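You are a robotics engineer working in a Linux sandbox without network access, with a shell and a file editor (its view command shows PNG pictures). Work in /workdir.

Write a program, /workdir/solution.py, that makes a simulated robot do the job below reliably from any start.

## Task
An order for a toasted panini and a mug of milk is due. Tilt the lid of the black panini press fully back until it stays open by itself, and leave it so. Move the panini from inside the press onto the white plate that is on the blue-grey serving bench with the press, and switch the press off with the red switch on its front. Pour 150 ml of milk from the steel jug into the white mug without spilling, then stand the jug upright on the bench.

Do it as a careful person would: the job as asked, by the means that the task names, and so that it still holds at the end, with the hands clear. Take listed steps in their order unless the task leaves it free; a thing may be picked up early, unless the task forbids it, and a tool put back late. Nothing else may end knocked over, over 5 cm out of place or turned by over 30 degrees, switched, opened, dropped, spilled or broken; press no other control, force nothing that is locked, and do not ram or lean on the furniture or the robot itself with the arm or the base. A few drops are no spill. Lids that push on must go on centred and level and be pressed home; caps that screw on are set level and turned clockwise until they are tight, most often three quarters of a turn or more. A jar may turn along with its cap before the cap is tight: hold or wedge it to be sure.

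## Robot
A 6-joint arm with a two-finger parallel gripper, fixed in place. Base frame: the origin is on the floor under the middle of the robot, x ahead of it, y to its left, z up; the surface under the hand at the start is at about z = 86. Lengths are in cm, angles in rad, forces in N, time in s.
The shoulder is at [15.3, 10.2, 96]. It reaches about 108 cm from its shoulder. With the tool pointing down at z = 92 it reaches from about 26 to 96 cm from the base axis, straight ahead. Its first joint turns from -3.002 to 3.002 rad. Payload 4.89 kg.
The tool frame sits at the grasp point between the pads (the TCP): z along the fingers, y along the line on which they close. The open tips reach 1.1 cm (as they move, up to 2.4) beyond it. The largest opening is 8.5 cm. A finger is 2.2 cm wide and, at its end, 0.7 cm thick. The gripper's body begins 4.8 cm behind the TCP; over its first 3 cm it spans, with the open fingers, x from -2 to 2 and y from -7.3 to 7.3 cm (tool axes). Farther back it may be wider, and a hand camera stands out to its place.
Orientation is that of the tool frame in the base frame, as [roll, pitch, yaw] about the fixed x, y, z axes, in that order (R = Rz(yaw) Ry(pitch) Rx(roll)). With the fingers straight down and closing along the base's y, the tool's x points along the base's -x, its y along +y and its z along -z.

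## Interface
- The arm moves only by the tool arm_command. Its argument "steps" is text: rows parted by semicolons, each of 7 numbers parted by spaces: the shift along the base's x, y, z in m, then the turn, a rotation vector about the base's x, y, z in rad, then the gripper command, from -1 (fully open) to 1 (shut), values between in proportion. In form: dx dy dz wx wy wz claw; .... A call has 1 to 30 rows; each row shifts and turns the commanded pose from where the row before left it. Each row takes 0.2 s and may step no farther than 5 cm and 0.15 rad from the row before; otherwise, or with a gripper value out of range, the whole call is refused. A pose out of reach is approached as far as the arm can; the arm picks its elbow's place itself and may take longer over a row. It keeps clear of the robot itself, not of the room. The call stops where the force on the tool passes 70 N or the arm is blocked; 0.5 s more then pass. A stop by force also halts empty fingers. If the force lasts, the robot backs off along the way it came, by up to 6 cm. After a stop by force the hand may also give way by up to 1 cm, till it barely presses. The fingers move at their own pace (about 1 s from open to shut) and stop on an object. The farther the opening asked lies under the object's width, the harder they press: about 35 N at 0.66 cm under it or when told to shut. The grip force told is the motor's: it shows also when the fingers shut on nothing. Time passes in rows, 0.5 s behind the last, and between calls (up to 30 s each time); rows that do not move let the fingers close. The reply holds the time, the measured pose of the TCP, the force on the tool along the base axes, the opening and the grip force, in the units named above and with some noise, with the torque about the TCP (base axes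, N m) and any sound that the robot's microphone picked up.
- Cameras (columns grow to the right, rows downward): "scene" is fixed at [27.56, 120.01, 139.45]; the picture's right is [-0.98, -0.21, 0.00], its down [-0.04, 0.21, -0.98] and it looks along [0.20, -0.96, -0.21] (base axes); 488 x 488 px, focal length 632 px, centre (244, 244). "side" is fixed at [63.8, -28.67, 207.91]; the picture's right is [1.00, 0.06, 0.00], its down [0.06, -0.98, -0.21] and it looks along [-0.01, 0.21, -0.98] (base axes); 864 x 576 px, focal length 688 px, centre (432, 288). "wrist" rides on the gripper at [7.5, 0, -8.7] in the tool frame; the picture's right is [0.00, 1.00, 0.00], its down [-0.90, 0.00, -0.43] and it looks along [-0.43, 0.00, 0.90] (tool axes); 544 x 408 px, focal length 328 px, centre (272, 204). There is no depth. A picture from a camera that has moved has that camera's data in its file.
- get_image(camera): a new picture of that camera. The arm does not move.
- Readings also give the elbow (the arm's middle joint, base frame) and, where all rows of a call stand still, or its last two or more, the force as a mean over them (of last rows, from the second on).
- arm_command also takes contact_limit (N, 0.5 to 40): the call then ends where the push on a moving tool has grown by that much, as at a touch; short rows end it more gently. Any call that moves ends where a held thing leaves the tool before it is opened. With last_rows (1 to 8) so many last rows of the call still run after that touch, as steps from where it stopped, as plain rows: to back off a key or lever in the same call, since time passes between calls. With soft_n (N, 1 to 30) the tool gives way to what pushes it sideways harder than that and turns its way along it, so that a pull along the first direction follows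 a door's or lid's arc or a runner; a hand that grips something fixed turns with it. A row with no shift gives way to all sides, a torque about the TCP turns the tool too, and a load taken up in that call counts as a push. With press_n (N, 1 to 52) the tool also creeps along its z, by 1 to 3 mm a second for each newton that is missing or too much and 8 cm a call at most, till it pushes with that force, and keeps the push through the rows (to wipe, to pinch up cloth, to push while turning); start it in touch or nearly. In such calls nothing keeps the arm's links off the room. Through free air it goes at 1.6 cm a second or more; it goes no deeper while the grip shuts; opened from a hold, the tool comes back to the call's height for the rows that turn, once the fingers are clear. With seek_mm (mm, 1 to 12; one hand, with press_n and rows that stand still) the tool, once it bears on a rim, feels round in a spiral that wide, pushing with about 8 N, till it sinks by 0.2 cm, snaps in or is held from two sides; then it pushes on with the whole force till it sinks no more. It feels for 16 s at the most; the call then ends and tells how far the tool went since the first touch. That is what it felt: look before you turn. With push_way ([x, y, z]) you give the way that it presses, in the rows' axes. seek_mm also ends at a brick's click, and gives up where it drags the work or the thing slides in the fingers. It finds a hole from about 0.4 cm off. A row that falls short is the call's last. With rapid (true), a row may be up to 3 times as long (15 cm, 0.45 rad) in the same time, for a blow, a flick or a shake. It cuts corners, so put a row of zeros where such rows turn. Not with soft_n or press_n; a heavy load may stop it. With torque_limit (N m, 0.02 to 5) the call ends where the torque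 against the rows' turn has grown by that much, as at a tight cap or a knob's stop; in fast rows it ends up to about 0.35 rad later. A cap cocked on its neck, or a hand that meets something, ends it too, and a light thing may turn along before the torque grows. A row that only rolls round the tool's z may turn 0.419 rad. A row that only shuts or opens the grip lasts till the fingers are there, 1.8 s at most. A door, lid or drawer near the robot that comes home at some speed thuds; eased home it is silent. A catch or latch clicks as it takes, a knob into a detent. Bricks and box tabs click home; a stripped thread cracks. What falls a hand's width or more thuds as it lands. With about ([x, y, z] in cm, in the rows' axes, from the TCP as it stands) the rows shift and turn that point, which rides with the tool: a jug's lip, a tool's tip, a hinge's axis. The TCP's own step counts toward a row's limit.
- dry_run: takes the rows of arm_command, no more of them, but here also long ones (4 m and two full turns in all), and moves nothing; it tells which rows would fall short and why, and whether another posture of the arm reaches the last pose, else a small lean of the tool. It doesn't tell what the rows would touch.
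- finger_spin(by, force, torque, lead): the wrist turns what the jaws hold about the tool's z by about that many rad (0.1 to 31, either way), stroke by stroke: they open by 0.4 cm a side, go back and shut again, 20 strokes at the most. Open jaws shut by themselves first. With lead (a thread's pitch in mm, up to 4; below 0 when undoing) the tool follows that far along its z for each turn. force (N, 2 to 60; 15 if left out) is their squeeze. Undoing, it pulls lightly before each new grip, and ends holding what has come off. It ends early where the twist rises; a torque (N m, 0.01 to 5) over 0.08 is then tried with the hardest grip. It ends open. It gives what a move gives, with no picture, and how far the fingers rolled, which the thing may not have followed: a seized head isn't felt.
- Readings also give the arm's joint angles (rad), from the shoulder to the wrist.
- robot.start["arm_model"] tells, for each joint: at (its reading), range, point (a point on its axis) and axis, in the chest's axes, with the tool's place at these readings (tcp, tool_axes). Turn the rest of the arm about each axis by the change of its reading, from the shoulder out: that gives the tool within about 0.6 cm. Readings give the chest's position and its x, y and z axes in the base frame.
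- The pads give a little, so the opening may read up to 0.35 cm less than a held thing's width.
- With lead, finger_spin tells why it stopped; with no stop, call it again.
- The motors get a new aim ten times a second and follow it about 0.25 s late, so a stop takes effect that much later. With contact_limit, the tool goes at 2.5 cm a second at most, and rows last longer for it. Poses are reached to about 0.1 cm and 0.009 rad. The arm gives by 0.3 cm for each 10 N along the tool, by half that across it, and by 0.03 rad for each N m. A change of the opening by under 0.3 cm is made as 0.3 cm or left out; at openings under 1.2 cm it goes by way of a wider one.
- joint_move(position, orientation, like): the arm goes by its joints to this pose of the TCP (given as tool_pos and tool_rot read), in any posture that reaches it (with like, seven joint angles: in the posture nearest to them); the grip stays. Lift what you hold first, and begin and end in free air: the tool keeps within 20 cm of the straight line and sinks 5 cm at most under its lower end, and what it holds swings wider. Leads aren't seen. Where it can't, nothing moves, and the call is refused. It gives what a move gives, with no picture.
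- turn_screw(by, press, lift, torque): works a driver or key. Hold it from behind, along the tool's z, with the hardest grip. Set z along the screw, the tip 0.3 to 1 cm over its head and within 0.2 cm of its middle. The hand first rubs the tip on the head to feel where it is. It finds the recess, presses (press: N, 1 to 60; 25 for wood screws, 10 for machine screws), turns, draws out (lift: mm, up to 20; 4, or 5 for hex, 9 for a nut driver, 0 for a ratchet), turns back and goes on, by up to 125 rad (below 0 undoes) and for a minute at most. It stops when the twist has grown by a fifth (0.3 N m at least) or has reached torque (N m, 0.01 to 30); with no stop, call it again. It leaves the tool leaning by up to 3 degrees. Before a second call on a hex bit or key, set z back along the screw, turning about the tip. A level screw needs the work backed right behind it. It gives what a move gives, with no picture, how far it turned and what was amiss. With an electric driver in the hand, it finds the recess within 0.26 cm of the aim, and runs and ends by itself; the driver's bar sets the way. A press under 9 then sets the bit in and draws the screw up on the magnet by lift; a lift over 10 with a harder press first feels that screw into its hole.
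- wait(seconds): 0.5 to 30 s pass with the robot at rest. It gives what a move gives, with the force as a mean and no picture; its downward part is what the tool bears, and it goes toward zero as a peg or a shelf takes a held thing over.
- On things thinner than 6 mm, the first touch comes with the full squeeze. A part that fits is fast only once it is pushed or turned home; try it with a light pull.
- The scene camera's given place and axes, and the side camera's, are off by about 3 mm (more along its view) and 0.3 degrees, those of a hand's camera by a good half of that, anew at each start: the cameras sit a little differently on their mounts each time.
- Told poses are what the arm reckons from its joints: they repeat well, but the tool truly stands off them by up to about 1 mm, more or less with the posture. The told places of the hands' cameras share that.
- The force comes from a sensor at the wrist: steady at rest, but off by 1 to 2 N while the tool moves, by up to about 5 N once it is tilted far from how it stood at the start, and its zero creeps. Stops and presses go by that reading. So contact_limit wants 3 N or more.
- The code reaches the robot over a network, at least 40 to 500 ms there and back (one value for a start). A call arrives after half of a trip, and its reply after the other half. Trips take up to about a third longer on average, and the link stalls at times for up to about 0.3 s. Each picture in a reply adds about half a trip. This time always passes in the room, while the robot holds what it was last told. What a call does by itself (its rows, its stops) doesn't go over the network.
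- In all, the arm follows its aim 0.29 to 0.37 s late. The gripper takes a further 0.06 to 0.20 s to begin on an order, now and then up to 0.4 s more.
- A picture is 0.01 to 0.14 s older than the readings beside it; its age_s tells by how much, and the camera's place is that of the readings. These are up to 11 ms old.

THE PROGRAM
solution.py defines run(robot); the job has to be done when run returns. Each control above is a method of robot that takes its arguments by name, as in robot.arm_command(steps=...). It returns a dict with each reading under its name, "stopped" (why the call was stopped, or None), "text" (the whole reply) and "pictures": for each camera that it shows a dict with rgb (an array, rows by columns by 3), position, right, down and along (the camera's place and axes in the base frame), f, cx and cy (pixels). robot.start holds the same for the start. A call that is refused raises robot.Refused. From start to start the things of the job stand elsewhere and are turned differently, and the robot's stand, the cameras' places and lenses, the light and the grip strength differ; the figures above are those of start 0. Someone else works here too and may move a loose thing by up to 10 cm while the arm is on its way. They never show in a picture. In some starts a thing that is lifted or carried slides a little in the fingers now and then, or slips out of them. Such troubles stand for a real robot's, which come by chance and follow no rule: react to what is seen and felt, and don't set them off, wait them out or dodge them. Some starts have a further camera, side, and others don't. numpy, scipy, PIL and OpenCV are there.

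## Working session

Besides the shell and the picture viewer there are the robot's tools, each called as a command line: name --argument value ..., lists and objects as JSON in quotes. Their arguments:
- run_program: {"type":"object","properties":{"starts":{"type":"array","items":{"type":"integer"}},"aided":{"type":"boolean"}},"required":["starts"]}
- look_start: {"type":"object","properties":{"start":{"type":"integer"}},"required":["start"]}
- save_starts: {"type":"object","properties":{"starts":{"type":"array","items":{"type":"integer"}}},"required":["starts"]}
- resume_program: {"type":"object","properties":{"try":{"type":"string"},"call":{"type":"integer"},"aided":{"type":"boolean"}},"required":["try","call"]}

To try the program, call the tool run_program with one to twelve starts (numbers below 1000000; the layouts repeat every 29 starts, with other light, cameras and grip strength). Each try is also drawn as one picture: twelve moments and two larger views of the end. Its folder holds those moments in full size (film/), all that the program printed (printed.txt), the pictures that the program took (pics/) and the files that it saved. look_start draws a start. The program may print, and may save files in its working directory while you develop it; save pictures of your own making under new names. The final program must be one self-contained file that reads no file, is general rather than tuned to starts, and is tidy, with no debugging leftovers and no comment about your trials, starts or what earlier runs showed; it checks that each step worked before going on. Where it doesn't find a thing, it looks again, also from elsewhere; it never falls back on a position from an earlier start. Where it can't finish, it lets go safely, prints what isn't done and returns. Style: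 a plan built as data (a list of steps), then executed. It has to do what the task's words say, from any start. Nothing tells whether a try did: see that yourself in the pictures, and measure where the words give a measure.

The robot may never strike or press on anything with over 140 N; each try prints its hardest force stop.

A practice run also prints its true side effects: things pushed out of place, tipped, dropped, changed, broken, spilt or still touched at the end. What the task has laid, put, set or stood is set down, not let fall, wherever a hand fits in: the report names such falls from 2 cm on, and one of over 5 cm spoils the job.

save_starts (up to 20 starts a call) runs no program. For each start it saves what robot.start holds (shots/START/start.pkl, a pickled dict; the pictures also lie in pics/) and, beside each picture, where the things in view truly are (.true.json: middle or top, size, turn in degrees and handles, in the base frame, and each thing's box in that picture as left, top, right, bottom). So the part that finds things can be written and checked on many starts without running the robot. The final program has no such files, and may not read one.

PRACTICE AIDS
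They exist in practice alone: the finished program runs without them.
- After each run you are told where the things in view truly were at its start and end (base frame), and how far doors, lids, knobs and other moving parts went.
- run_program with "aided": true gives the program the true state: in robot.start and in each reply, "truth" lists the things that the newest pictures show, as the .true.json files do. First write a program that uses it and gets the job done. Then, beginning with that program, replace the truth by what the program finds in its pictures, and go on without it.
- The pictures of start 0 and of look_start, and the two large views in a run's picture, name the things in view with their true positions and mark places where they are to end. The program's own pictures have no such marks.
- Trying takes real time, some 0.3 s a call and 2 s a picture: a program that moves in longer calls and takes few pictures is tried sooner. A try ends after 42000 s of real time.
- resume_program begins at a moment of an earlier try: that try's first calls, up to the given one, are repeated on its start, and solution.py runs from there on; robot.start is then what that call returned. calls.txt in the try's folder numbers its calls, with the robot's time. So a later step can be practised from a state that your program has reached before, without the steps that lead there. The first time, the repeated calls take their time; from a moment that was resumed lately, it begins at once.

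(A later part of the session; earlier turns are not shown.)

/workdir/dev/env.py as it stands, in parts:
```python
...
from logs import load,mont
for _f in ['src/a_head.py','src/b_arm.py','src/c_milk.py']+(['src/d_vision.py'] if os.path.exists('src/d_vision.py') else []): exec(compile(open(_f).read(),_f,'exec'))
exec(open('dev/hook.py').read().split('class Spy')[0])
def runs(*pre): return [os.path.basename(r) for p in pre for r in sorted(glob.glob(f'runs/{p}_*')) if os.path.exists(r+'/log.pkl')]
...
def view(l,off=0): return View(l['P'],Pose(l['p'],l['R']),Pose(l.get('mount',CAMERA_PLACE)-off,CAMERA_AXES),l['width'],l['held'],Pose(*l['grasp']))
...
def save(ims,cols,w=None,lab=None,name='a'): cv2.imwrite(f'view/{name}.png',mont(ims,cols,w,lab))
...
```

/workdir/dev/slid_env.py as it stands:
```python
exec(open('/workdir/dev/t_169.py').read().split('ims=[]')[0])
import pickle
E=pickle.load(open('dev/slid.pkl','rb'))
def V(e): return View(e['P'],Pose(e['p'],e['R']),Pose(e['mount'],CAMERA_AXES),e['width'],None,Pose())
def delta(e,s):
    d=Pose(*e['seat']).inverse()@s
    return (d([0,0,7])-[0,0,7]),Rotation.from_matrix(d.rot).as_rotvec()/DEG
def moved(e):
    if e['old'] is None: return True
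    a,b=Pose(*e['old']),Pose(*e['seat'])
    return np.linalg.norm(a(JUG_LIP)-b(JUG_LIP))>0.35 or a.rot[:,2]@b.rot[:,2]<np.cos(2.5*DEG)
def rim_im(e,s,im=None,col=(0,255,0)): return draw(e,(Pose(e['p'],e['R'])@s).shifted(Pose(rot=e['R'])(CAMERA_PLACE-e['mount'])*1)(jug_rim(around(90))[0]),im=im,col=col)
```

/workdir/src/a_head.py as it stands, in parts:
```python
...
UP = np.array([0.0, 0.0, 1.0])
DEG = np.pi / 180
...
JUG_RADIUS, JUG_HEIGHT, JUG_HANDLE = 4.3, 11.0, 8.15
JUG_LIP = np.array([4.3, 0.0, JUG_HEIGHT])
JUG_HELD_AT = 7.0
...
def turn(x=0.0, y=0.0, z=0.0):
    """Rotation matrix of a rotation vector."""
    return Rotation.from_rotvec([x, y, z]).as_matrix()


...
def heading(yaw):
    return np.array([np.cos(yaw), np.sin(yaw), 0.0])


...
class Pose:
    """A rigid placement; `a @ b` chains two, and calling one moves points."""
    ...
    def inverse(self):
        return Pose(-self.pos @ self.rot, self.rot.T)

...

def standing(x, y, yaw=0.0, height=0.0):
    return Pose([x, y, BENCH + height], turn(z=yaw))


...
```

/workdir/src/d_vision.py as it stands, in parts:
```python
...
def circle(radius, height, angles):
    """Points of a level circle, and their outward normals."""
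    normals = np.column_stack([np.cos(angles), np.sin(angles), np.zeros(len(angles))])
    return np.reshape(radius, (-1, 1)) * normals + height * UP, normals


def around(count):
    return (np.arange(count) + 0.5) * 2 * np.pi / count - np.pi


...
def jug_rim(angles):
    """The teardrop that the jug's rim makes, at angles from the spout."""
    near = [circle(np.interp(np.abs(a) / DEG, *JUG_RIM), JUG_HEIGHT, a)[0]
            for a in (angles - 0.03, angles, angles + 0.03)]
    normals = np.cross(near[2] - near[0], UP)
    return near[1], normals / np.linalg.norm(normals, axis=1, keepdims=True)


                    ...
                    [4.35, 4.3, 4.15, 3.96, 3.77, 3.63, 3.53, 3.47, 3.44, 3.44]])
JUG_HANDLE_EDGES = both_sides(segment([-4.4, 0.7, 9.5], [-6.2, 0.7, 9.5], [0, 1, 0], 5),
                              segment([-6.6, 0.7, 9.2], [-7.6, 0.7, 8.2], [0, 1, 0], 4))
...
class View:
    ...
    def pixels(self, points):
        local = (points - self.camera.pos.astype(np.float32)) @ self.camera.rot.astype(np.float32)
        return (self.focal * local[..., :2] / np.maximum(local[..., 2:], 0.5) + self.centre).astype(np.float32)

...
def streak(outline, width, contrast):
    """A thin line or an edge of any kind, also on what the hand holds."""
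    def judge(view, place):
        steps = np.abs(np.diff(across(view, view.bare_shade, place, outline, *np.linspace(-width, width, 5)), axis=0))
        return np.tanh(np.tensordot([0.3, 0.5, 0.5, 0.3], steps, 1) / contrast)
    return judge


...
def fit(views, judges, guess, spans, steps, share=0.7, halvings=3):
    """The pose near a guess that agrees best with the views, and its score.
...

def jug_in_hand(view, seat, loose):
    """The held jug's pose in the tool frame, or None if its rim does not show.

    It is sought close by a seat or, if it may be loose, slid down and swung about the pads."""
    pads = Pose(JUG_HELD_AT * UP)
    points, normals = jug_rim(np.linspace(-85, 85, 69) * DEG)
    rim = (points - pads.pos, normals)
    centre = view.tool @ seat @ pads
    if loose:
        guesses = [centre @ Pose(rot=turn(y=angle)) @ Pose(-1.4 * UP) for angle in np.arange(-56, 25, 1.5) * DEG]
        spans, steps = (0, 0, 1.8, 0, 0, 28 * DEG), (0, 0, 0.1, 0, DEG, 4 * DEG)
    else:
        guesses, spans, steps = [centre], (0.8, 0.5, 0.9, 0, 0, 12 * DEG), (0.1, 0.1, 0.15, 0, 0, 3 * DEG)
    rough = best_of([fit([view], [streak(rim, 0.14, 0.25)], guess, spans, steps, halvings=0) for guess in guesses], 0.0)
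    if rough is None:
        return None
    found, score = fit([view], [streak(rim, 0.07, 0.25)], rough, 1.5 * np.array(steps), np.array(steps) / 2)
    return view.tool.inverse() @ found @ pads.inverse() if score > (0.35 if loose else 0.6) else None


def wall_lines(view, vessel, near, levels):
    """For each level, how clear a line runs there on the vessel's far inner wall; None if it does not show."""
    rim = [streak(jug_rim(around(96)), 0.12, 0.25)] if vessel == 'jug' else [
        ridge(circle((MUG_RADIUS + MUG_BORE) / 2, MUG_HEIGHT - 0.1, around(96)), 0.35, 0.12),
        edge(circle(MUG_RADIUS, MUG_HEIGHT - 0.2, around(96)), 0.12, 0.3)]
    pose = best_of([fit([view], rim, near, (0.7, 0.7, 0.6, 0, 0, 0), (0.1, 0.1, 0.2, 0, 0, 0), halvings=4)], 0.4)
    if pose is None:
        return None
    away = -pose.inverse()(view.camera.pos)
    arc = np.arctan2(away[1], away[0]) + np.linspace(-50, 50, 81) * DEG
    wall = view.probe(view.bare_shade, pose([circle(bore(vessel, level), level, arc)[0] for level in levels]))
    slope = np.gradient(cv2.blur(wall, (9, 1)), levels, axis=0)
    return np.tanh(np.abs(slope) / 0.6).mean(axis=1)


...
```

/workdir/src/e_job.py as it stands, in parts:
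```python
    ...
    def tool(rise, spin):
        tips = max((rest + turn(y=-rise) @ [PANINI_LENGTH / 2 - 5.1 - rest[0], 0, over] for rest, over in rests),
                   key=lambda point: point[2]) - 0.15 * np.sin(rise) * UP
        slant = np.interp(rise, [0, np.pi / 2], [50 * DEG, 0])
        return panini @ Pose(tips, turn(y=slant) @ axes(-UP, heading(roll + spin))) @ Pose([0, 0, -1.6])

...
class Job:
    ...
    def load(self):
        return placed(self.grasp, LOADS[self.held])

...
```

```bash
cd /workdir && cat > dev/t_new.py <<'EOF'
exec(open('/workdir/dev/slid_env.py').read())
def jug_new(view,seat,step=4,n=72):
    mouth=Pose(JUG_HEIGHT*UP); pads=Pose(JUG_HELD_AT*UP)
    def rim(n):
        p,nn=jug_rim(around(n)); return (p-mouth.pos,nn)
    centre=view.tool@seat@pads
    guesses=[centre@Pose(rot=turn(y=a))@Pose((JUG_HEIGHT-JUG_HELD_AT-1.4)*UP) for a in np.arange(-56,25,step)*DEG]
    spans,steps=(1.4,0,1.8,0,0,24*DEG),(0.14,0,0.2,0,2*DEG,6*DEG)
    fits=[fit([view],[streak(rim(n),0.16,0.25)],g,spans,steps,0.6,halvings=0) for g in guesses]
    fits.sort(key=lambda f:-f[1])
    res=[]
    for rough,_ in fits[:4]:
        res.append(fit([view],[streak(rim(144),0.08,0.25)],rough,(0.2,0.1,0.3,0,4*DEG,4*DEG),(0.05,0.05,0.1,DEG,DEG,2*DEG),0.6))
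    found,score=max(res,key=lambda f:f[1])
    return view.tool.inverse()@found@mouth.inverse(),score
if __name__=='__main__':
    names='016_1:25 019_5:30 019_5:68 024_12:44 024_12:60 031_118:37 031_118:51 031_120:30 031_120:32 031_123:31 031_123:34 031_124:33 031_124:35 031_125:38 031_125:40 031_126:35 031_126:37 031_127:32 031_127:47 032_131:39 045_169:121 045_169:128 045_169:157 045_169:196'.split()
    ims=[];lab=[]
    for e in E:
        if e['name'] not in names: continue
        t=time.time(); s,sc=jug_new(V(e),Pose(*e['seat'])); d,r=delta(e,s); w=Pose(e['p'],e['R'])@s; do,ro=delta(e,Pose(*e['old']))
        print(e['name'],e['width'],'old',do.round(1),ro.round(0),'new',d.round(1),r.round(0),'%.2f'%sc,'world tilt',round(np.arctan2(w.rot[:,2]@heading(w.yaw),w.rot[2,2])/DEG),round(time.time()-t,1))
        ims.append(rim_im(e,s,rim_im(e,Pose(*e['old']),col=(0,0,255)))[70:,70:-70]); lab.append(e['name'])
    save(ims,6,320,lab)
EOF
python3 dev/t_new.py
```

```text
016_1:25 7.6 old [-0.  0.  0.] [  9. -37. -29.] new [0.8 0.  0.2] [ 12. -44. -27.] 0.61 world tilt 2 3.5
019_5:30 7.72 old [ 0.   0.  -0.3] [-0. -9.  2.] new [ 0.3 -0.  -0.3] [ -1. -12.   2.] 0.82 world tilt -12 3.3
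019_5:68 7.4 old [ 0.6  0.  -2.2] [  2. -14. -15.] new [-0.4  0.1 -2. ] [  1.  -1. -17.] 0.85 world tilt 0 3.3
024_12:44 7.47 old [-0.2 -0.  -1.2] [ 1. 10.  7.] new [ 0.5  0.  -1.2] [ 1. -2.  6.] 0.92 world tilt -5 3.2
024_12:60 7.6 old [-0.1  0.  -0.6] [1. 6. 8.] new [ 0.3  0.  -0.7] [ 1. -0.  6.] 0.87 world tilt 0 3.1
031_118:37 7.75 old [-0. -0.  0.] [ -0. -10.   2.] new [ 0.2  0.1 -0.1] [  1. -12.   2.] 0.88 world tilt 67 2.9
031_118:51 7.41 old [-0.6  0.  -1.4] [ 2. 24.  9.] new [ 0.6 -0.1 -2.1] [-1.  1.  6.] 0.92 world tilt 1 3.2
031_120:30 7.51 old [-0.1 -0.  -1.7] [-0.  4.  0.] new [ 0.4  0.  -1.9] [ 0. -4.  1.] 0.77 world tilt -4 3.4
031_120:32 7.45 old [-0.4 -0.  -2.2] [-0. 12. -2.] new [ 0.3  0.  -2.5] [-0. -1. -2.] 0.92 world tilt -4 3.3
031_123:31 7.68 old [ 0.1  0.  -0.3] [  0. -25.  -0.] new [ 0.1 -0.  -0.6] [  0. -25.   0.] 0.86 world tilt 23 3.2
031_123:34 7.6 old [ 0.7  0.  -1.2] [ -1. -31.   2.] new [ 0.2  0.  -1.3] [ -0. -25.   2.] 0.80 world tilt 4 3.3
031_124:33 7.49 old [ 0.  0. -2.] [ 0. -2. -0.] new [ 0.1  0.  -2. ] [ 0. -3.  1.] 0.89 world tilt -3 3.4
031_124:35 7.24 old [ 0.2 -0.  -0.9] [  0. -10.  -1.] new [-0.2 -0.  -0.7] [-0. -6. -0.] 0.63 world tilt -4 3.3
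031_125:38 7.35 old [-0.2  0.  -0.7] [ -2.  14. -12.] new [ 0.9  0.  -2. ] [  1.  -2. -12.] 0.79 world tilt -2 3.4
031_125:40 7.35 old [ 0.2 -0.  -0.3] [ -4. -31.  14.] new [ 0.3 -0.  -2.2] [ -2.  24. -12.] 0.73 world tilt 4 3.4
031_126:35 7.47 old [ 0.4  0.  -1.8] [  2. -12. -14.] new [-0.3 -0.  -1.9] [ -0.  -3. -17.] 0.89 world tilt -2 3.5
031_126:37 7.44 old [ 0.8 -0.  -2.2] [  2. -19. -12.] new [-0.6 -0.  -2. ] [ -0.  -2. -17.] 0.89 world tilt 9 3.4
031_127:32 7.71 old [-0.  0.  0.] [  0. -38.  -1.] new [1.3 0.1 0.6] [ -6. -45.  20.] 0.71 world tilt 30 3.4
031_127:47 7.55 old [-0.2 -0.  -0.9] [1. 9. 6.] new [ 0.3  0.  -1.1] [1. 2. 6.] 0.97 world tilt -3 3.3
032_131:39 7.64 old [ 0.5 -0.  -0.8] [  0. -33.  -0.] new [ 0.1  0.  -0.9] [ -0. -29.  -1.] 0.83 world tilt 19 3.5
045_169:121 7.0 old [-0.6 -0.  -1.7] [-1. 21. -9.] new [ 0.6  0.1 -2.3] [ 0. -1. -9.] 0.88 world tilt -1 3.5
045_169:128 7.0 old [ 0.1 -0.  -0.3] [ -0. -11.   2.] new [-0.  -0.  -2.5] [-3. 23. -9.] 0.93 world tilt 0 3.6
045_169:157 7.0 old [-0.3 -0.  -1.2] [ 1. 13.  6.] new [ 0.3  0.  -1.2] [0. 2. 5.] 0.95 world tilt 2 3.5
045_169:196 7.0 old [-0.4  0.  -1.1] [ 1. 20.  7.] new [ 0.4  0.1 -2.2] [2. 5. 7.] 0.87 world tilt -12 3.3
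```

View /workdir/view/a.png

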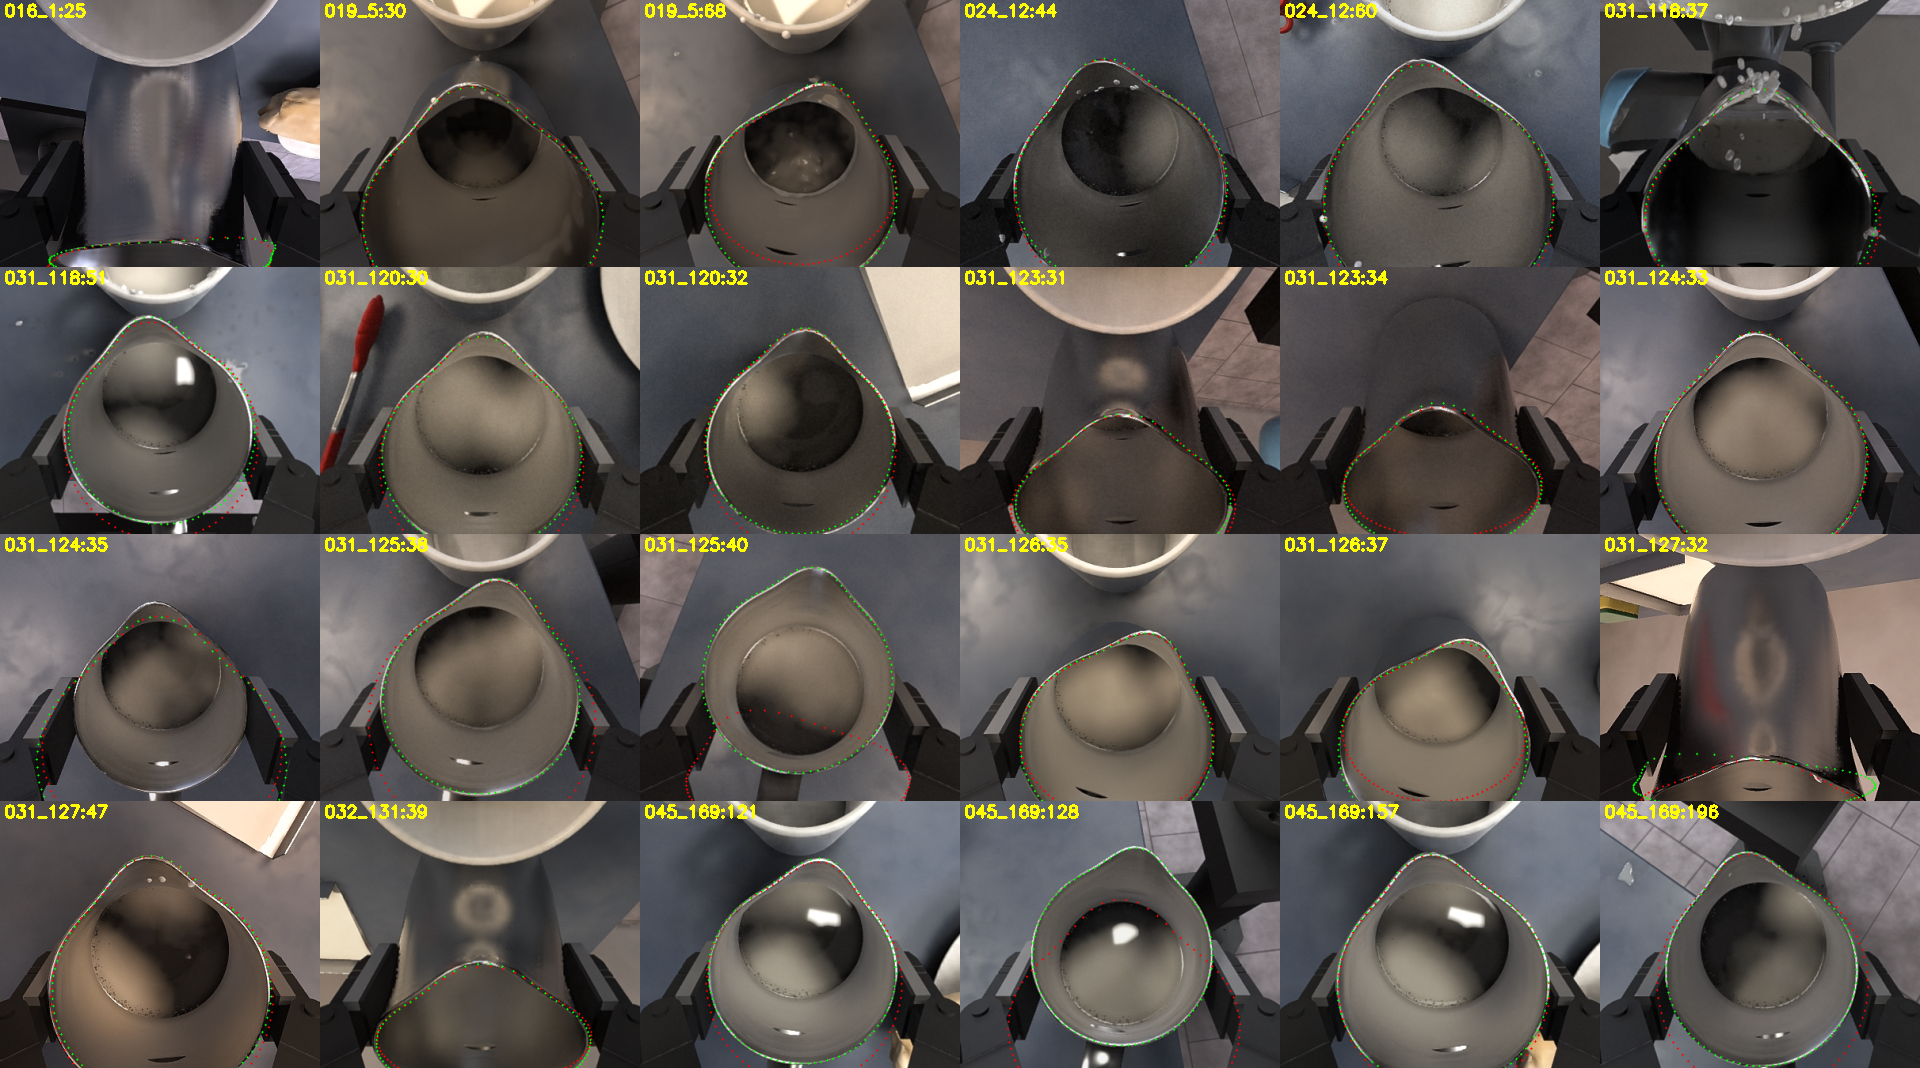

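```bash
cd /workdir && cat > dev/t_new2.py <<'EOF'
exec(open('/workdir/dev/slid_env.py').read())
MOUTH=Pose(JUG_HEIGHT*UP)
def held_rim(count):
    angles=around(count); angles=angles-0.25*np.sin(angles)
    p,n=jug_rim(angles); return p-MOUTH.pos,n
def tight(view,seat):
    steps=(0.1,0.1,0.15,0,0,3*DEG)
    rough,_=fit([view],[streak(held_rim(72),0.14,0.25)],view.tool@seat@MOUTH,(0.8,0.5,0.9,0,0,12*DEG),steps,0.5,halvings=0)
    found,score=fit([view],[streak(held_rim(120),0.07,0.25)],rough,1.5*np.array(steps),np.array(steps)/2,0.5)
    return view.tool.inverse()@found@MOUTH.inverse(),score
def loose(view,seat,K=5,pen=0.04):
    pads=view.tool@seat@Pose(JUG_HELD_AT*UP)
    coarse,fine=[streak(held_rim(72),0.16,0.25)],[streak(held_rim(120),0.08,0.25)]
    fits=[]
    for swing in np.arange(-56,29,4)*DEG:
        pose=pads@Pose(rot=turn(y=swing))@Pose(2.4*UP)
        pose,_=fit([view],coarse,pose,(1.2,0,2.0,0,0,18*DEG),(0.15,0,0.25,0,0,18*DEG),0.5,halvings=0)
        fits.append(fit([view],coarse,pose,(0.2,0,0.3,0,0,16*DEG),(0.1,0,0.15,0,0,4*DEG),0.5,halvings=0))
    fits.sort(key=lambda f:-f[1])
    res=[]
    for rough,_ in fits[:K]:
        p,s=fit([view],fine,rough,(0.1,0.05,0.2,0,2*DEG,2*DEG),(0.05,0.05,0.1,0,DEG,2*DEG),0.5,halvings=1)
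        res.append((p,s-pen*abs(p.inverse()(pads.pos)[0])))
    found,score=max(res,key=lambda f:f[1])
    return view.tool.inverse()@found@MOUTH.inverse(),score
if __name__=='__main__':
    names='016_1:25 019_5:30 019_5:68 024_12:44 024_12:60 031_118:37 031_118:51 031_120:30 031_120:32 031_123:31 031_123:34 031_124:33 031_124:35 031_125:38 031_125:40 031_126:35 031_126:37 031_127:32 031_127:47 032_131:39 045_169:121 045_169:128 045_169:157 045_169:196'.split()
    ims=[];lab=[]
    for e in E:
        if e['name'] not in names: continue
        t=time.time(); s,sc=loose(V(e),Pose(*e['seat'])); d,r=delta(e,s); w=Pose(e['p'],e['R'])@s; do,ro=delta(e,Pose(*e['old']))
        print(e['name'],e['width'],'new',d.round(1),r.round(0),'%.2f'%sc,'world tilt',round(np.arctan2(w.rot[:,2]@heading(w.yaw),w.rot[2,2])/DEG),round(time.time()-t,1))
        v=V(e); im=e['P']['rgb'][...,::-1].copy()
        for u,vv in v.pixels((v.tool@s)(jug_rim(around(90))[0])): cv2.circle(im,(int(round(u)),int(round(vv))),1,(0,255,0),-1)
        ims.append(im[70:,70:-70]); lab.append(e['name'])
    save(ims,6,300,lab)
EOF
python3 dev/t_new2.py
```

```text
016_1:25 7.6 new [0.7 0.1 0. ] [ -1. -47.   2.] 0.56 world tilt 1 0.5
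019_5:30 7.72 new [ 0.2  0.  -0.3] [ -0. -10.   3.] 0.81 world tilt -10 0.6
019_5:68 7.4 new [-0.3  0.1 -2. ] [  1.  -3. -17.] 0.82 world tilt -3 0.5
024_12:44 7.47 new [ 0.5 -0.  -1.3] [-0. -2.  6.] 0.89 world tilt -5 0.5
024_12:60 7.6 new [ 0.   0.  -0.7] [1. 5. 6.] 0.86 world tilt 5 0.6
031_118:37 7.75 new [ 0.1  0.1 -0.1] [ -0. -10.   1.] 0.87 world tilt 68 0.5
031_118:51 7.41 new [ 0.6  0.  -2.1] [0. 2. 7.] 0.89 world tilt 2 0.6
031_120:30 7.51 new [ 0.4 -0.  -1.9] [ 0. -5. -0.] 0.78 world tilt -4 0.6
031_120:32 7.45 new [ 0.3  0.  -2.5] [0. 0. 0.] 0.91 world tilt -3 0.6
031_123:31 7.68 new [-0.1  0.  -0.4] [ -0. -23.  -0.] 0.87 world tilt 25 0.6
031_123:34 7.6 new [ 0.3 -0.  -1.2] [ -1. -26.   3.] 0.79 world tilt 2 0.6
031_124:33 7.49 new [ 0.1  0.  -2. ] [ 0. -3.  1.] 0.88 world tilt -3 0.6
031_124:35 7.24 new [ 0.3  0.  -3.7] [-0. -5.  0.] 0.77 world tilt -4 0.6
031_125:38 7.35 new [ 0.9  0.  -1.9] [  1.  -1. -11.] 0.76 world tilt -1 0.6
031_125:40 7.35 new [ 0.3 -0.  -2.2] [ -3.  23. -13.] 0.68 world tilt 3 0.6
031_126:35 7.47 new [-0.3  0.  -1.9] [  1.  -2. -16.] 0.87 world tilt -2 0.6
031_126:37 7.44 new [-0.3  0.  -1.9] [  1.  -6. -14.] 0.86 world tilt 5 0.5
031_127:32 7.71 new [-0.   0.  -0.5] [  0. -40.  -1.] 0.87 world tilt 37 0.5
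031_127:47 7.55 new [ 0.1  0.  -1.1] [1. 5. 5.] 0.96 world tilt 0 0.5
032_131:39 7.64 new [ 0.2  0.  -0.8] [  0. -30.   0.] 0.82 world tilt 18 0.6
045_169:121 7.0 new [ 0.6  0.  -2.3] [-0. -1. -9.] 0.87 world tilt -1 0.7
045_169:128 7.0 new [-0.1  0.  -2.4] [-2. 26. -9.] 0.88 world tilt 3 0.7
045_169:157 7.0 new [ 0.3  0.  -1.3] [0. 3. 6.] 0.94 world tilt 3 0.6
045_169:196 7.0 new [ 0.3  0.  -2.2] [1. 7. 7.] 0.84 world tilt -10 0.6
```

View /workdir/view/a.png

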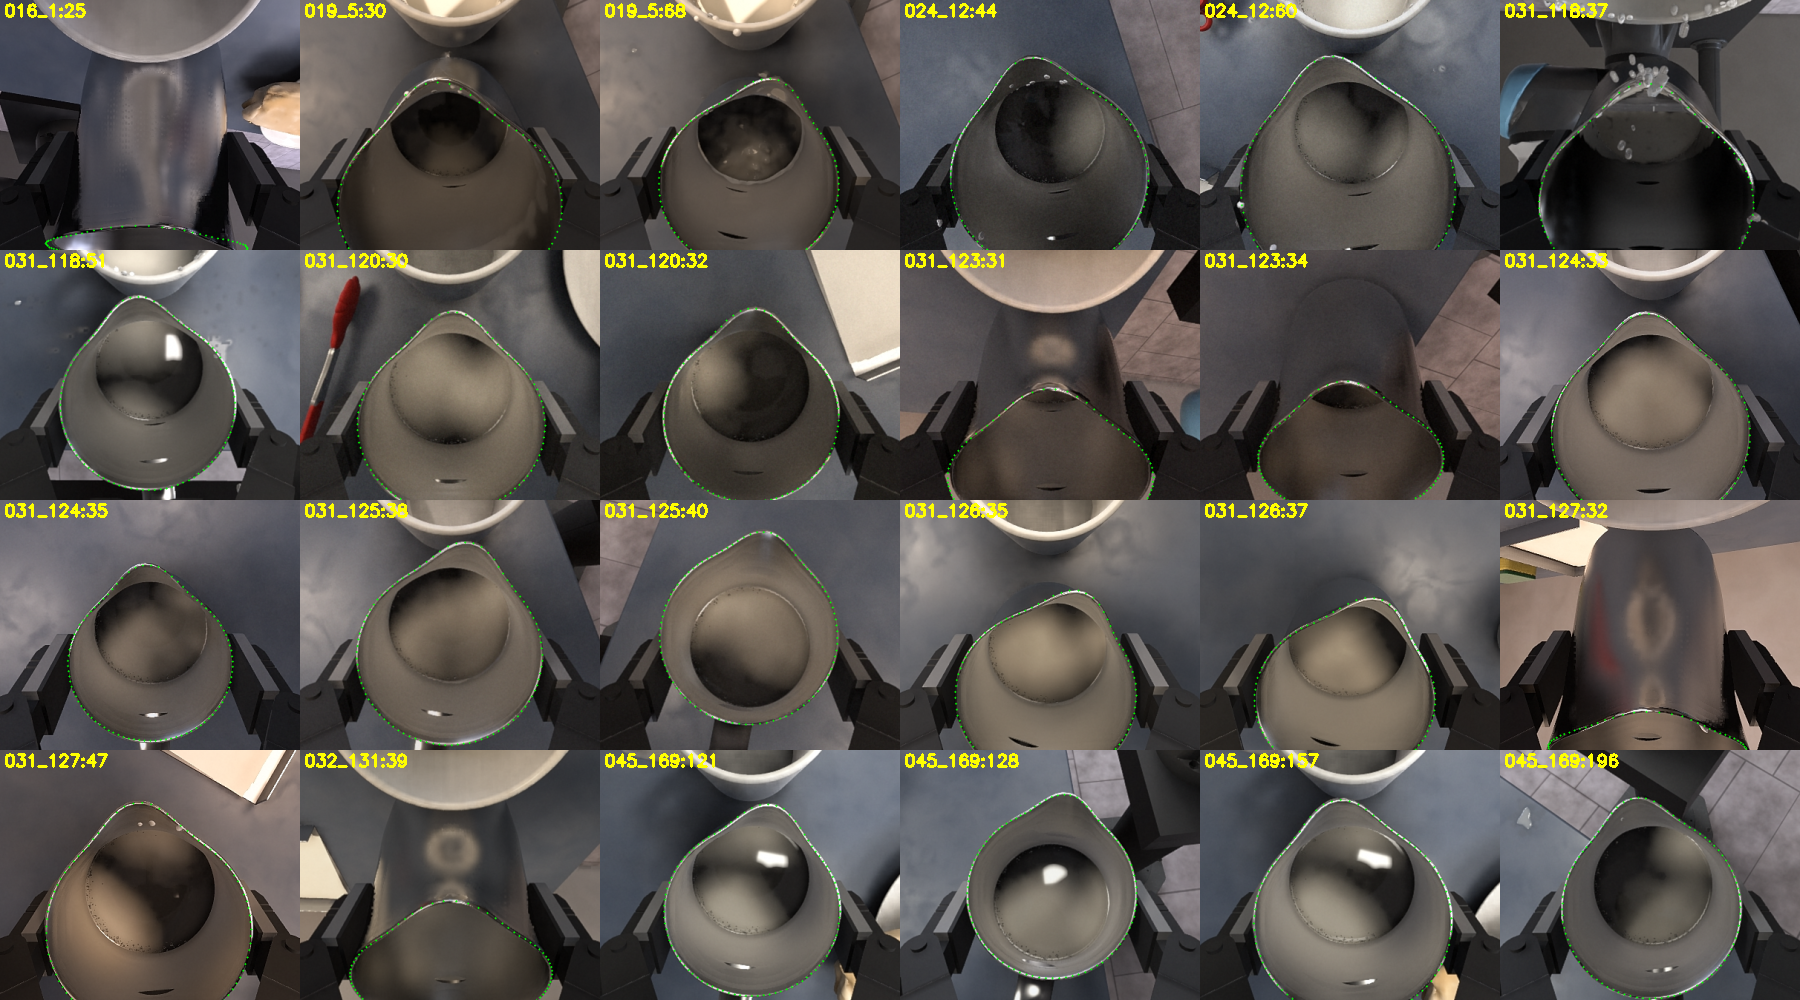

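```bash
cd /workdir && cat > dev/t_new3.py <<'EOF'
__name__='x'
exec(open('/workdir/dev/t_new2.py').read())
part=int(sys.argv[1]); out=[]
for k,r in enumerate(r for r in runs('0*') if int(r[:3])>=16):
    if k%2!=part: continue
    seat=None
    for i,l in enumerate(load(r)):
        if l.get('held')!='jug': seat=None; continue
        v=view(l)
        if seat is None: seat,sc0=tight(v,Pose(*l['grasp'])); w0=l['width']; continue
        s,sc=loose(v,seat); d=seat.inverse()@s; w=v.tool@s
        out.append(dict(name=f'{r[:3]}_{r[9:]}:{i}',sc0=sc0,sc=sc,lip=d(JUG_LIP)-JUG_LIP,rot=Rotation.from_matrix(d.rot).as_rotvec()/DEG,dw=l['width']-w0,tilt=np.arctan2(w.rot[:,2]@heading(w.yaw),w.rot[2,2])/DEG,tag=l['tag']))
pickle.dump(out,open(f'dev/new{part}.pkl','wb'))
EOF
export OMP_NUM_THREADS=1 OPENBLAS_NUM_THREADS=1; (python3 dev/t_new3.py 0 & python3 dev/t_new3.py 1; wait); python3 - <<'EOF'
exec(open('/workdir/dev/slid_env.py').read())
N={n['name']:n for p in (0,1) for n in pickle.load(open(f'dev/new{p}.pkl','rb'))}
U=[N[e['name']] for e in E if e['name'] in N and not moved(e)]
U0=[u for u in U if abs(u['dw'])<0.03]
pc=lambda a: np.percentile(a,[0,1,5,50,95,99,100]).round(2)
print(len(U),len(U0)); print('sc0',pc([u['sc0'] for u in N.values()])); print('sc',pc([u['sc'] for u in N.values()]))
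for k in range(3): print('lip',k,pc([u['lip'][k] for u in U0]),'rot',pc([u['rot'][k] for u in U0]))
for u in U:
    if np.hypot(*u['lip'][:2])>.2 or abs(u['lip'][2])>.45 or abs(u['rot'][1])>5: print(u['name'],u['lip'].round(2),u['rot'].round(0),round(u['dw'],2),round(u['sc'],2),round(u['tilt']))
EOF
```

```text
418 357
sc0 [0.72 0.72 0.76 0.87 0.94 0.97 0.97]
sc [0.68 0.74 0.78 0.88 0.95 0.96 0.98]
lip 0 [-0.16 -0.12 -0.08 -0.    0.05  0.07  0.1 ] rot [-0.17 -0.12 -0.07 -0.    0.07  0.15  0.28]
lip 1 [-0.15 -0.15 -0.1   0.    0.14  0.2   0.39] rot [-7.5 -6.  -5.  -1.   5.1  8.  13. ]
lip 2 [-1.08 -0.65 -0.45  0.04  0.36  0.49  0.59] rot [-2.  -2.  -1.2  0.   2.   3.   6. ]
016_0:29 [-0.03  0.08 -0.52] [0. 5. 1.] 0.0 0.89 53
016_0:70 [-0.04 -0.    0.49] [-0. -6. -0.] 0.0 0.82 -6
016_1:57 [ 0.06 -0.05 -0.47] [-0.  5. -1.] 0.0 0.87 5
018_0:12 [-0.01  0.2   0.03] [ 0. -1.  3.] -0.04 0.82 -1
018_0:13 [-0.01  0.2   0.03] [ 0. -1.  3.] -0.04 0.81 -1
019_2:47 [ 0.04  0.22 -0.16] [0. 1. 3.] 0.0 0.91 1
019_2:48 [ 0.03  0.15 -0.63] [0. 7. 2.] 0.0 0.93 56
019_2:50 [-0.04  0.25  0.04] [-0. -3.  4.] -0.03 0.95 47
019_2:69 [ 0.06  0.08 -0.8 ] [0. 9. 1.] 0.0 0.93 57
019_5:51 [ 0.02 -0.23  0.08] [-0. -1. -3.] -0.04 0.85 -1
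024_10:44 [ 0.01 -0.08 -0.45] [-0.  5. -1.] 0.0 0.92 81
024_9:47 [ 0.01  0.   -0.4 ] [-0.  5.  0.] 0.0 0.81 5
025_73:33 [-0.06  0.    0.46] [-0. -5. -0.] 0.0 0.73 -5
025_74:30 [ 0.04  0.05 -0.6 ] [0. 7. 1.] 0.0 0.87 55
025_79:29 [ 0.05  0.   -0.51] [0. 6. 0.] 0.0 0.8 5
027_104:35 [-0.12 -0.02  0.59] [-0. -7.  0.] 0.0 0.91 41
027_104:51 [-0.04 -0.1   0.49] [ 0. -6. -1.] 0.0 0.91 42
027_104:52 [ 0.02 -0.03 -0.52] [ 0.  6. -0.] 0.0 0.86 6
027_75:31 [-0.08  0.13  0.51] [-0. -6.  2.] 0.0 0.85 71
027_80:31 [-0.21  0.08  0.2 ] [-0. -6.  1.] -0.05 0.92 74
027_80:33 [-0.13  0.15  0.18] [-0. -5.  2.] -0.05 0.83 -5
027_85:38 [ 0.08 -0.   -0.51] [-0.  6. -0.] 0.0 0.84 6
027_85:53 [-0.07 -0.08  0.38] [ 0. -6. -1.] -0.05 0.95 42
027_86:30 [-0.    0.28 -0.67] [0. 8. 4.] 0.0 0.83 56
027_86:32 [-0.04  0.29  0.1 ] [ 0. -2.  4.] 0.0 0.86 46
027_87:31 [-0.16  0.15  0.22] [ 0. -3.  2.] 0.0 0.8 73
027_88:30 [-0.05  0.05  0.47] [-0. -5.  1.] 0.0 0.85 42
031_116:32 [-0.11  0.18  0.5 ] [-0. -6.  2.] 0.0 0.86 72
031_118:36 [ 0.04  0.08 -0.61] [0. 6. 1.] 0.0 0.87 54
031_119:35 [-0.06 -0.08  0.51] [ 0. -7. -1.] 0.0 0.92 -7
031_120:38 [ 0.04 -0.02 -0.57] [ 0.  8. -0.] 0.0 0.77 8
031_120:43 [-0.02 -0.   -0.79] [0. 9. 0.] 0.0 0.92 9
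031_121:47 [ 0.01  0.08 -0.63] [0. 7. 1.] 0.0 0.91 55
031_122:32 [ 0.02 -0.   -0.59] [-0.  7.  0.] 0.0 0.89 83
031_123:30 [-0.05  0.08  0.42] [-0. -5.  1.] 0.0 0.78 -6
031_123:40 [ 0.03  0.05 -0.39] [0. 6. 1.] 0.0 0.78 6
031_125:48 [ 0.1   0.13 -1.08] [ 0. 13.  2.] 0.0 0.85 61
031_128:32 [-0.13  0.08  0.46] [-0. -5.  1.] 0.0 0.84 73
032_118:30 [ 0.07  0.2  -0.33] [-0.  1.  2.] -0.27 0.84 1
032_118:34 [0.01 0.32 0.22] [-0. -5.  4.] -0.27 0.79 73
032_130:33 [ 0.   -0.15 -0.47] [-0.  5. -2.] 0.0 0.83 53
032_133:32 [-0.05  0.39  0.2 ] [ 0. -2.  6.] 0.0 0.83 75
032_133:34 [ 0.03  0.05 -0.41] [0. 5. 1.] 0.0 0.87 5
032_134:33 [-0.09  0.08  0.48] [-0. -6.  1.] 0.0 0.89 42
032_135:40 [-0.05 -0.08  0.46] [ 0. -6. -1.] 0.0 0.83 42
032_137:31 [-0.13  0.07  0.4 ] [-0. -5.  1.] 0.0 0.94 43
032_138:32 [ 0.02 -0.05 -0.49] [-0.  5. -1.] 0.0 0.92 85
```

```bash
cd /workdir && python3 - <<'EOF'
s=open('src/d_vision.py').read()
a=s.index('def jug_in_hand'); b=s.index('def wall_lines')
new='''def held_rim(count, width):
    """Judges for the rim of the held jug, from the middle of its mouth; points lie closer at the spout."""
    points, normals = jug_rim(around(count) - 0.25 * np.sin(around(count)))
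    return [streak((points - JUG_MOUTH.pos, normals), width, 0.25)]


def seated_jug(view, seat):
    """The jug's pose in the tool frame if its rim shows close by this seat, else None."""
    steps = np.array([0.1, 0.1, 0.15, 0, 0, 3 * DEG])
    mouth, _ = fit([view], held_rim(72, 0.14), view.tool @ seat @ JUG_MOUTH,
                   (0.8, 0.5, 0.9, 0, 0, 12 * DEG), steps, 0.5, halvings=0)
    mouth, score = fit([view], held_rim(120, 0.07), mouth, 1.5 * steps, steps / 2, 0.5)
    return best_of([(view.tool.inverse() @ mouth @ JUG_MOUTH.inverse(), score)], 0.6)


def loose_jug(view, seat):
    """The jug's pose in the tool frame, however it has slid and swung from its first seat, or None."""
    pads = view.tool @ seat @ Pose(JUG_HELD_AT * UP)

    def weighed(mouth, score):
        # A sideways shift looks much like a swing, but it only comes with a slide.
        aside, _, below = mouth.inverse()(pads.pos)
        slide = max(0.0, JUG_HEIGHT - JUG_HELD_AT + below)
        return mouth, score - 0.015 * (aside / (0.1 + 0.25 * slide)) ** 2

    fits, coarse, fine = [], held_rim(72, 0.16), held_rim(120, 0.08)
    for swing_angle in np.arange(-56, 29, 2.8) * DEG:
        mouth = pads @ Pose(rot=turn(y=swing_angle)) @ Pose(2.4 * UP)
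        for spans, steps in (((1.2, 0, 2.0, 0, 0, 18 * DEG), (0.15, 0, 0.25, 0, 0, 18 * DEG)),
                             ((0.2, 0, 0.3, 0, 0, 16 * DEG), (0.1, 0, 0.15, 0, 0, 4 * DEG))):
            mouth, score = fit([view], coarse, mouth, spans, steps, 0.5, halvings=0)
        fits.append(weighed(mouth, score))
    steps = np.array([0.05, 0.05, 0.1, 0, 0, 2 * DEG])
    mouth = best_of([weighed(*fit([view], fine, mouth, 2 * steps, steps, 0.5, halvings=1))
                     for mouth, _ in sorted(fits, key=lambda item: -item[1])[:6]], 0.4)
    return mouth and view.tool.inverse() @ mouth @ JUG_MOUTH.inverse()


'''
s=s[:a]+new+s[b:]
open('src/d_vision.py','w').write(s)
s=open('src/a_head.py').read()
s=s.replace('''def standing(x, y''','''def standing(x, y''')
open('src/a_head.py','w').write(s)
s=open('src/d_vision.py').read()
s=s.replace("JUG_HANDLE_EDGES = ","JUG_MOUTH = Pose(JUG_HEIGHT * UP)\nJUG_HANDLE_EDGES = ",1)
open('src/d_vision.py','w').write(s)
EOF
cat > dev/t_new3.py <<'EOF'
exec(open('/workdir/dev/slid_env.py').read())
part=int(sys.argv[1]); out=[]
_b=best_of; SC=[]
def best_of(f,l): SC.append(max(x[1] for x in f)); return _b(f,l)
def one(name,v,seat,sc0,dw,tag):
    t=time.time(); s=loose_jug(v,seat)
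    if s is None: print(name,None,SC[-1]); return
    d=seat.inverse()@s; w=v.tool@s
    out.append(dict(name=name,sc0=sc0,sc=SC[-1],lip=d(JUG_LIP)-JUG_LIP,pad=d([0,0,7])-[0,0,7],rot=Rotation.from_matrix(d.rot).as_rotvec()/DEG,dw=dw,tilt=np.arctan2(w.rot[:,2]@heading(w.yaw),w.rot[2,2])/DEG,tag=tag,t=time.time()-t))
for k,r in enumerate(r for r in runs('0*') if int(r[:3])>=16):
    if k%2!=part: continue
    seat=None
    for i,l in enumerate(load(r)):
        if l.get('held')!='jug': seat=None; continue
        v=view(l)
        if seat is None: seat=seated_jug(v,Pose(*l['grasp'])); sc0=SC[-1]; w0=l['width']; continue
        one(f'{r[:3]}_{r[9:]}:{i}',v,seat,sc0,l['width']-w0,l['tag'])
if part:
    for e in E:
        if e['name'].startswith('045'): one(e['name'],V(e),Pose(*e['seat']),.9,-.3,'')
pickle.dump(out,open(f'dev/new{part}.pkl','wb'))
EOF
cat > dev/t_new4.py <<'EOF'
exec(open('/workdir/dev/slid_env.py').read())
N={n['name']:n for p in (0,1) for n in pickle.load(open(f'dev/new{p}.pkl','rb'))}
U=[N[e['name']] for e in E if e['name'] in N and not moved(e)]
U0=[u for u in U if abs(u['dw'])<0.03]
pc=lambda a: np.percentile(a,[0,1,5,50,95,99,100]).round(2)
print(len(U),len(U0)); print('sc0',pc([u['sc0'] for u in N.values()])); print('sc',pc([u['sc'] for u in N.values()]),'t',pc([u['t'] for u in N.values()]))
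for k in range(3): print('lip',k,pc([u['lip'][k] for u in U0]),'rot',pc([u['rot'][k] for u in U0]))
for u in U:
    if abs(u['lip'][0])>.18 or abs(u['lip'][2])>.4 or abs(u['rot'][1])>4: print(u['name'],u['lip'].round(2),u['rot'].round(0),round(u['dw'],2),round(u['sc'],2),round(u['tilt']))
print('moved'); last=None
for e in E:
    if e['name'] in N and moved(e):
        u=N[e['name']]
        if np.linalg.norm(u['lip'])>.6:
            key=(e['name'].split(':')[0],round(u['pad'][2]))
            if key==last: print(round(u['tilt']),end=' ')
            else: print('\n',u['name'],u['pad'].round(1),u['rot'].round(0),round(u['dw'],2),round(u['sc'],2),round(u['tilt']),end=' ')
            last=key
EOF
export OMP_NUM_THREADS=1 OPENBLAS_NUM_THREADS=1; (python3 dev/t_new3.py 0 & python3 dev/t_new3.py 1; wait); python3 dev/t_new4.py
```

```text
418 357
sc0 [0.72 0.72 0.76 0.87 0.94 0.97 0.97]
sc [0.66 0.73 0.78 0.88 0.95 0.97 0.98] t [0.52 0.54 0.56 0.63 0.75 0.78 0.8 ]
lip 0 [-0.13 -0.1  -0.05 -0.    0.03  0.05  0.05] rot [-0.1  -0.01 -0.   -0.    0.    0.    0.02]
lip 1 [-0.15 -0.15 -0.11  0.    0.13  0.25  0.39] rot [-2.8 -2.8 -0.  -0.  -0.  -0.  -0. ]
lip 2 [-0.15 -0.1  -0.1  -0.    0.05  0.18  0.21] rot [-2.   -2.   -2.    0.    2.    3.44  6.  ]
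019_5:26 [ 0.08 -0.05 -0.41] [-0.  3. -1.] -0.2 0.85 3
moved

 016_1:25 [ 0.2  0.1 -0.3] [  1. -45.  -3.] -0.16 0.73 3 
 016_1:26 [ 0.1  0.1 -0.8] [  2. -45.  -6.] -0.2 0.74 -44 -42 
 019_5:30 [ 0.1  0.  -0.3] [-0. -8.  2.] -0.24 0.81 -8 0 
 019_5:68 [-0.5  0.  -2. ] [  0.  -0. -16.] -0.36 0.82 0 -3 10 
 024_12:42 [ 0.  -0.  -0.3] [0. 3. 3.] -0.12 0.89 3 3 
 024_12:44 [ 0.2 -0.  -1.3] [0. 3. 6.] -0.28 0.89 0 3 3 -3 
 027_81:34 [-0.   0.  -0.5] [0. 3. 1.] -0.12 0.96 3 
 031_118:37 [ 0.2  0.  -0.1] [ -0. -11.   1.] 0.0 0.85 67 49 1 1 
 031_118:51 [ 0.5  0.  -2. ] [0. 3. 6.] -0.34 0.89 3 3 3 3 3 3 0 0 0 0 0 0 0 0 0 0 0 0 0 0 0 0 0 0 0 0 
 031_120:30 [ 0.3  0.  -1.8] [-0. -3.  0.] -0.24 0.78 -3 -3 -4 
 031_121:32 [ 0.  -0.  -0.1] [-0. -8.  1.] -0.03 0.9 71 48 0 0 
 031_123:31 [ 0.1  0.  -0.2] [ -0. -25.  -0.] -0.08 0.85 23 
 031_123:32 [ 0.1 -0.  -0.5] [ -0. -25.   1.] -0.08 0.85 23 
 031_123:33 [ 0.  -0.  -0.3] [ -0. -25.   1.] -0.08 0.79 0 
 031_123:34 [ 0.1  0.  -1.3] [ -1. -25.   3.] -0.16 0.78 4 
 031_124:33 [ 0.1  0.  -1.9] [-0. -3.  2.] -0.26 0.88 -3 -3 
 031_124:35 [ 0.2 -0.  -3.7] [-0. -3.  3.] -0.51 0.78 -1 
 031_125:38 [ 0.7 -0.  -1.9] [  0.  -0. -11.] -0.42 0.76 0 0 2 
 031_126:35 [-0.3 -0.  -1.9] [  0.  -3. -16.] -0.3 0.88 -2 -2 6 
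 031_127:32 [-0.1 -0.  -0.5] [  0. -39.   0.] -0.03 0.8 38 -7 -5 6 3 1 
 032_131:32 [-0.  -0.  -0.3] [-0.  3. -2.] -0.08 0.84 0 
 032_131:39 [ 0.3  0.  -0.8] [  0. -31.  -0.] -0.13 0.81 17 17 0 
 032_131:42 [-0.2  0.  -0.1] [  0. -28.   0.] -0.13 0.84 9 
 032_138:35 [ 0.   0.  -0.6] [0. 3. 5.] -0.16 0.93 3 
 045_169:121 [ 0.6  0.1 -2.3] [-0. -0. -9.] -0.3 0.87 0 0 
 045_169:128 [ 0.   0.  -2.5] [-2. 22. -9.] -0.3 0.89 -1 
 045_169:157 [ 0.1  0.  -1.3] [0. 6. 6.] -0.3 0.94 6 6 -3 
 045_169:190 [ 0.5  0.  -2. ] [ 0. -0.  4.] -0.3 0.89 0 0 -12 
```

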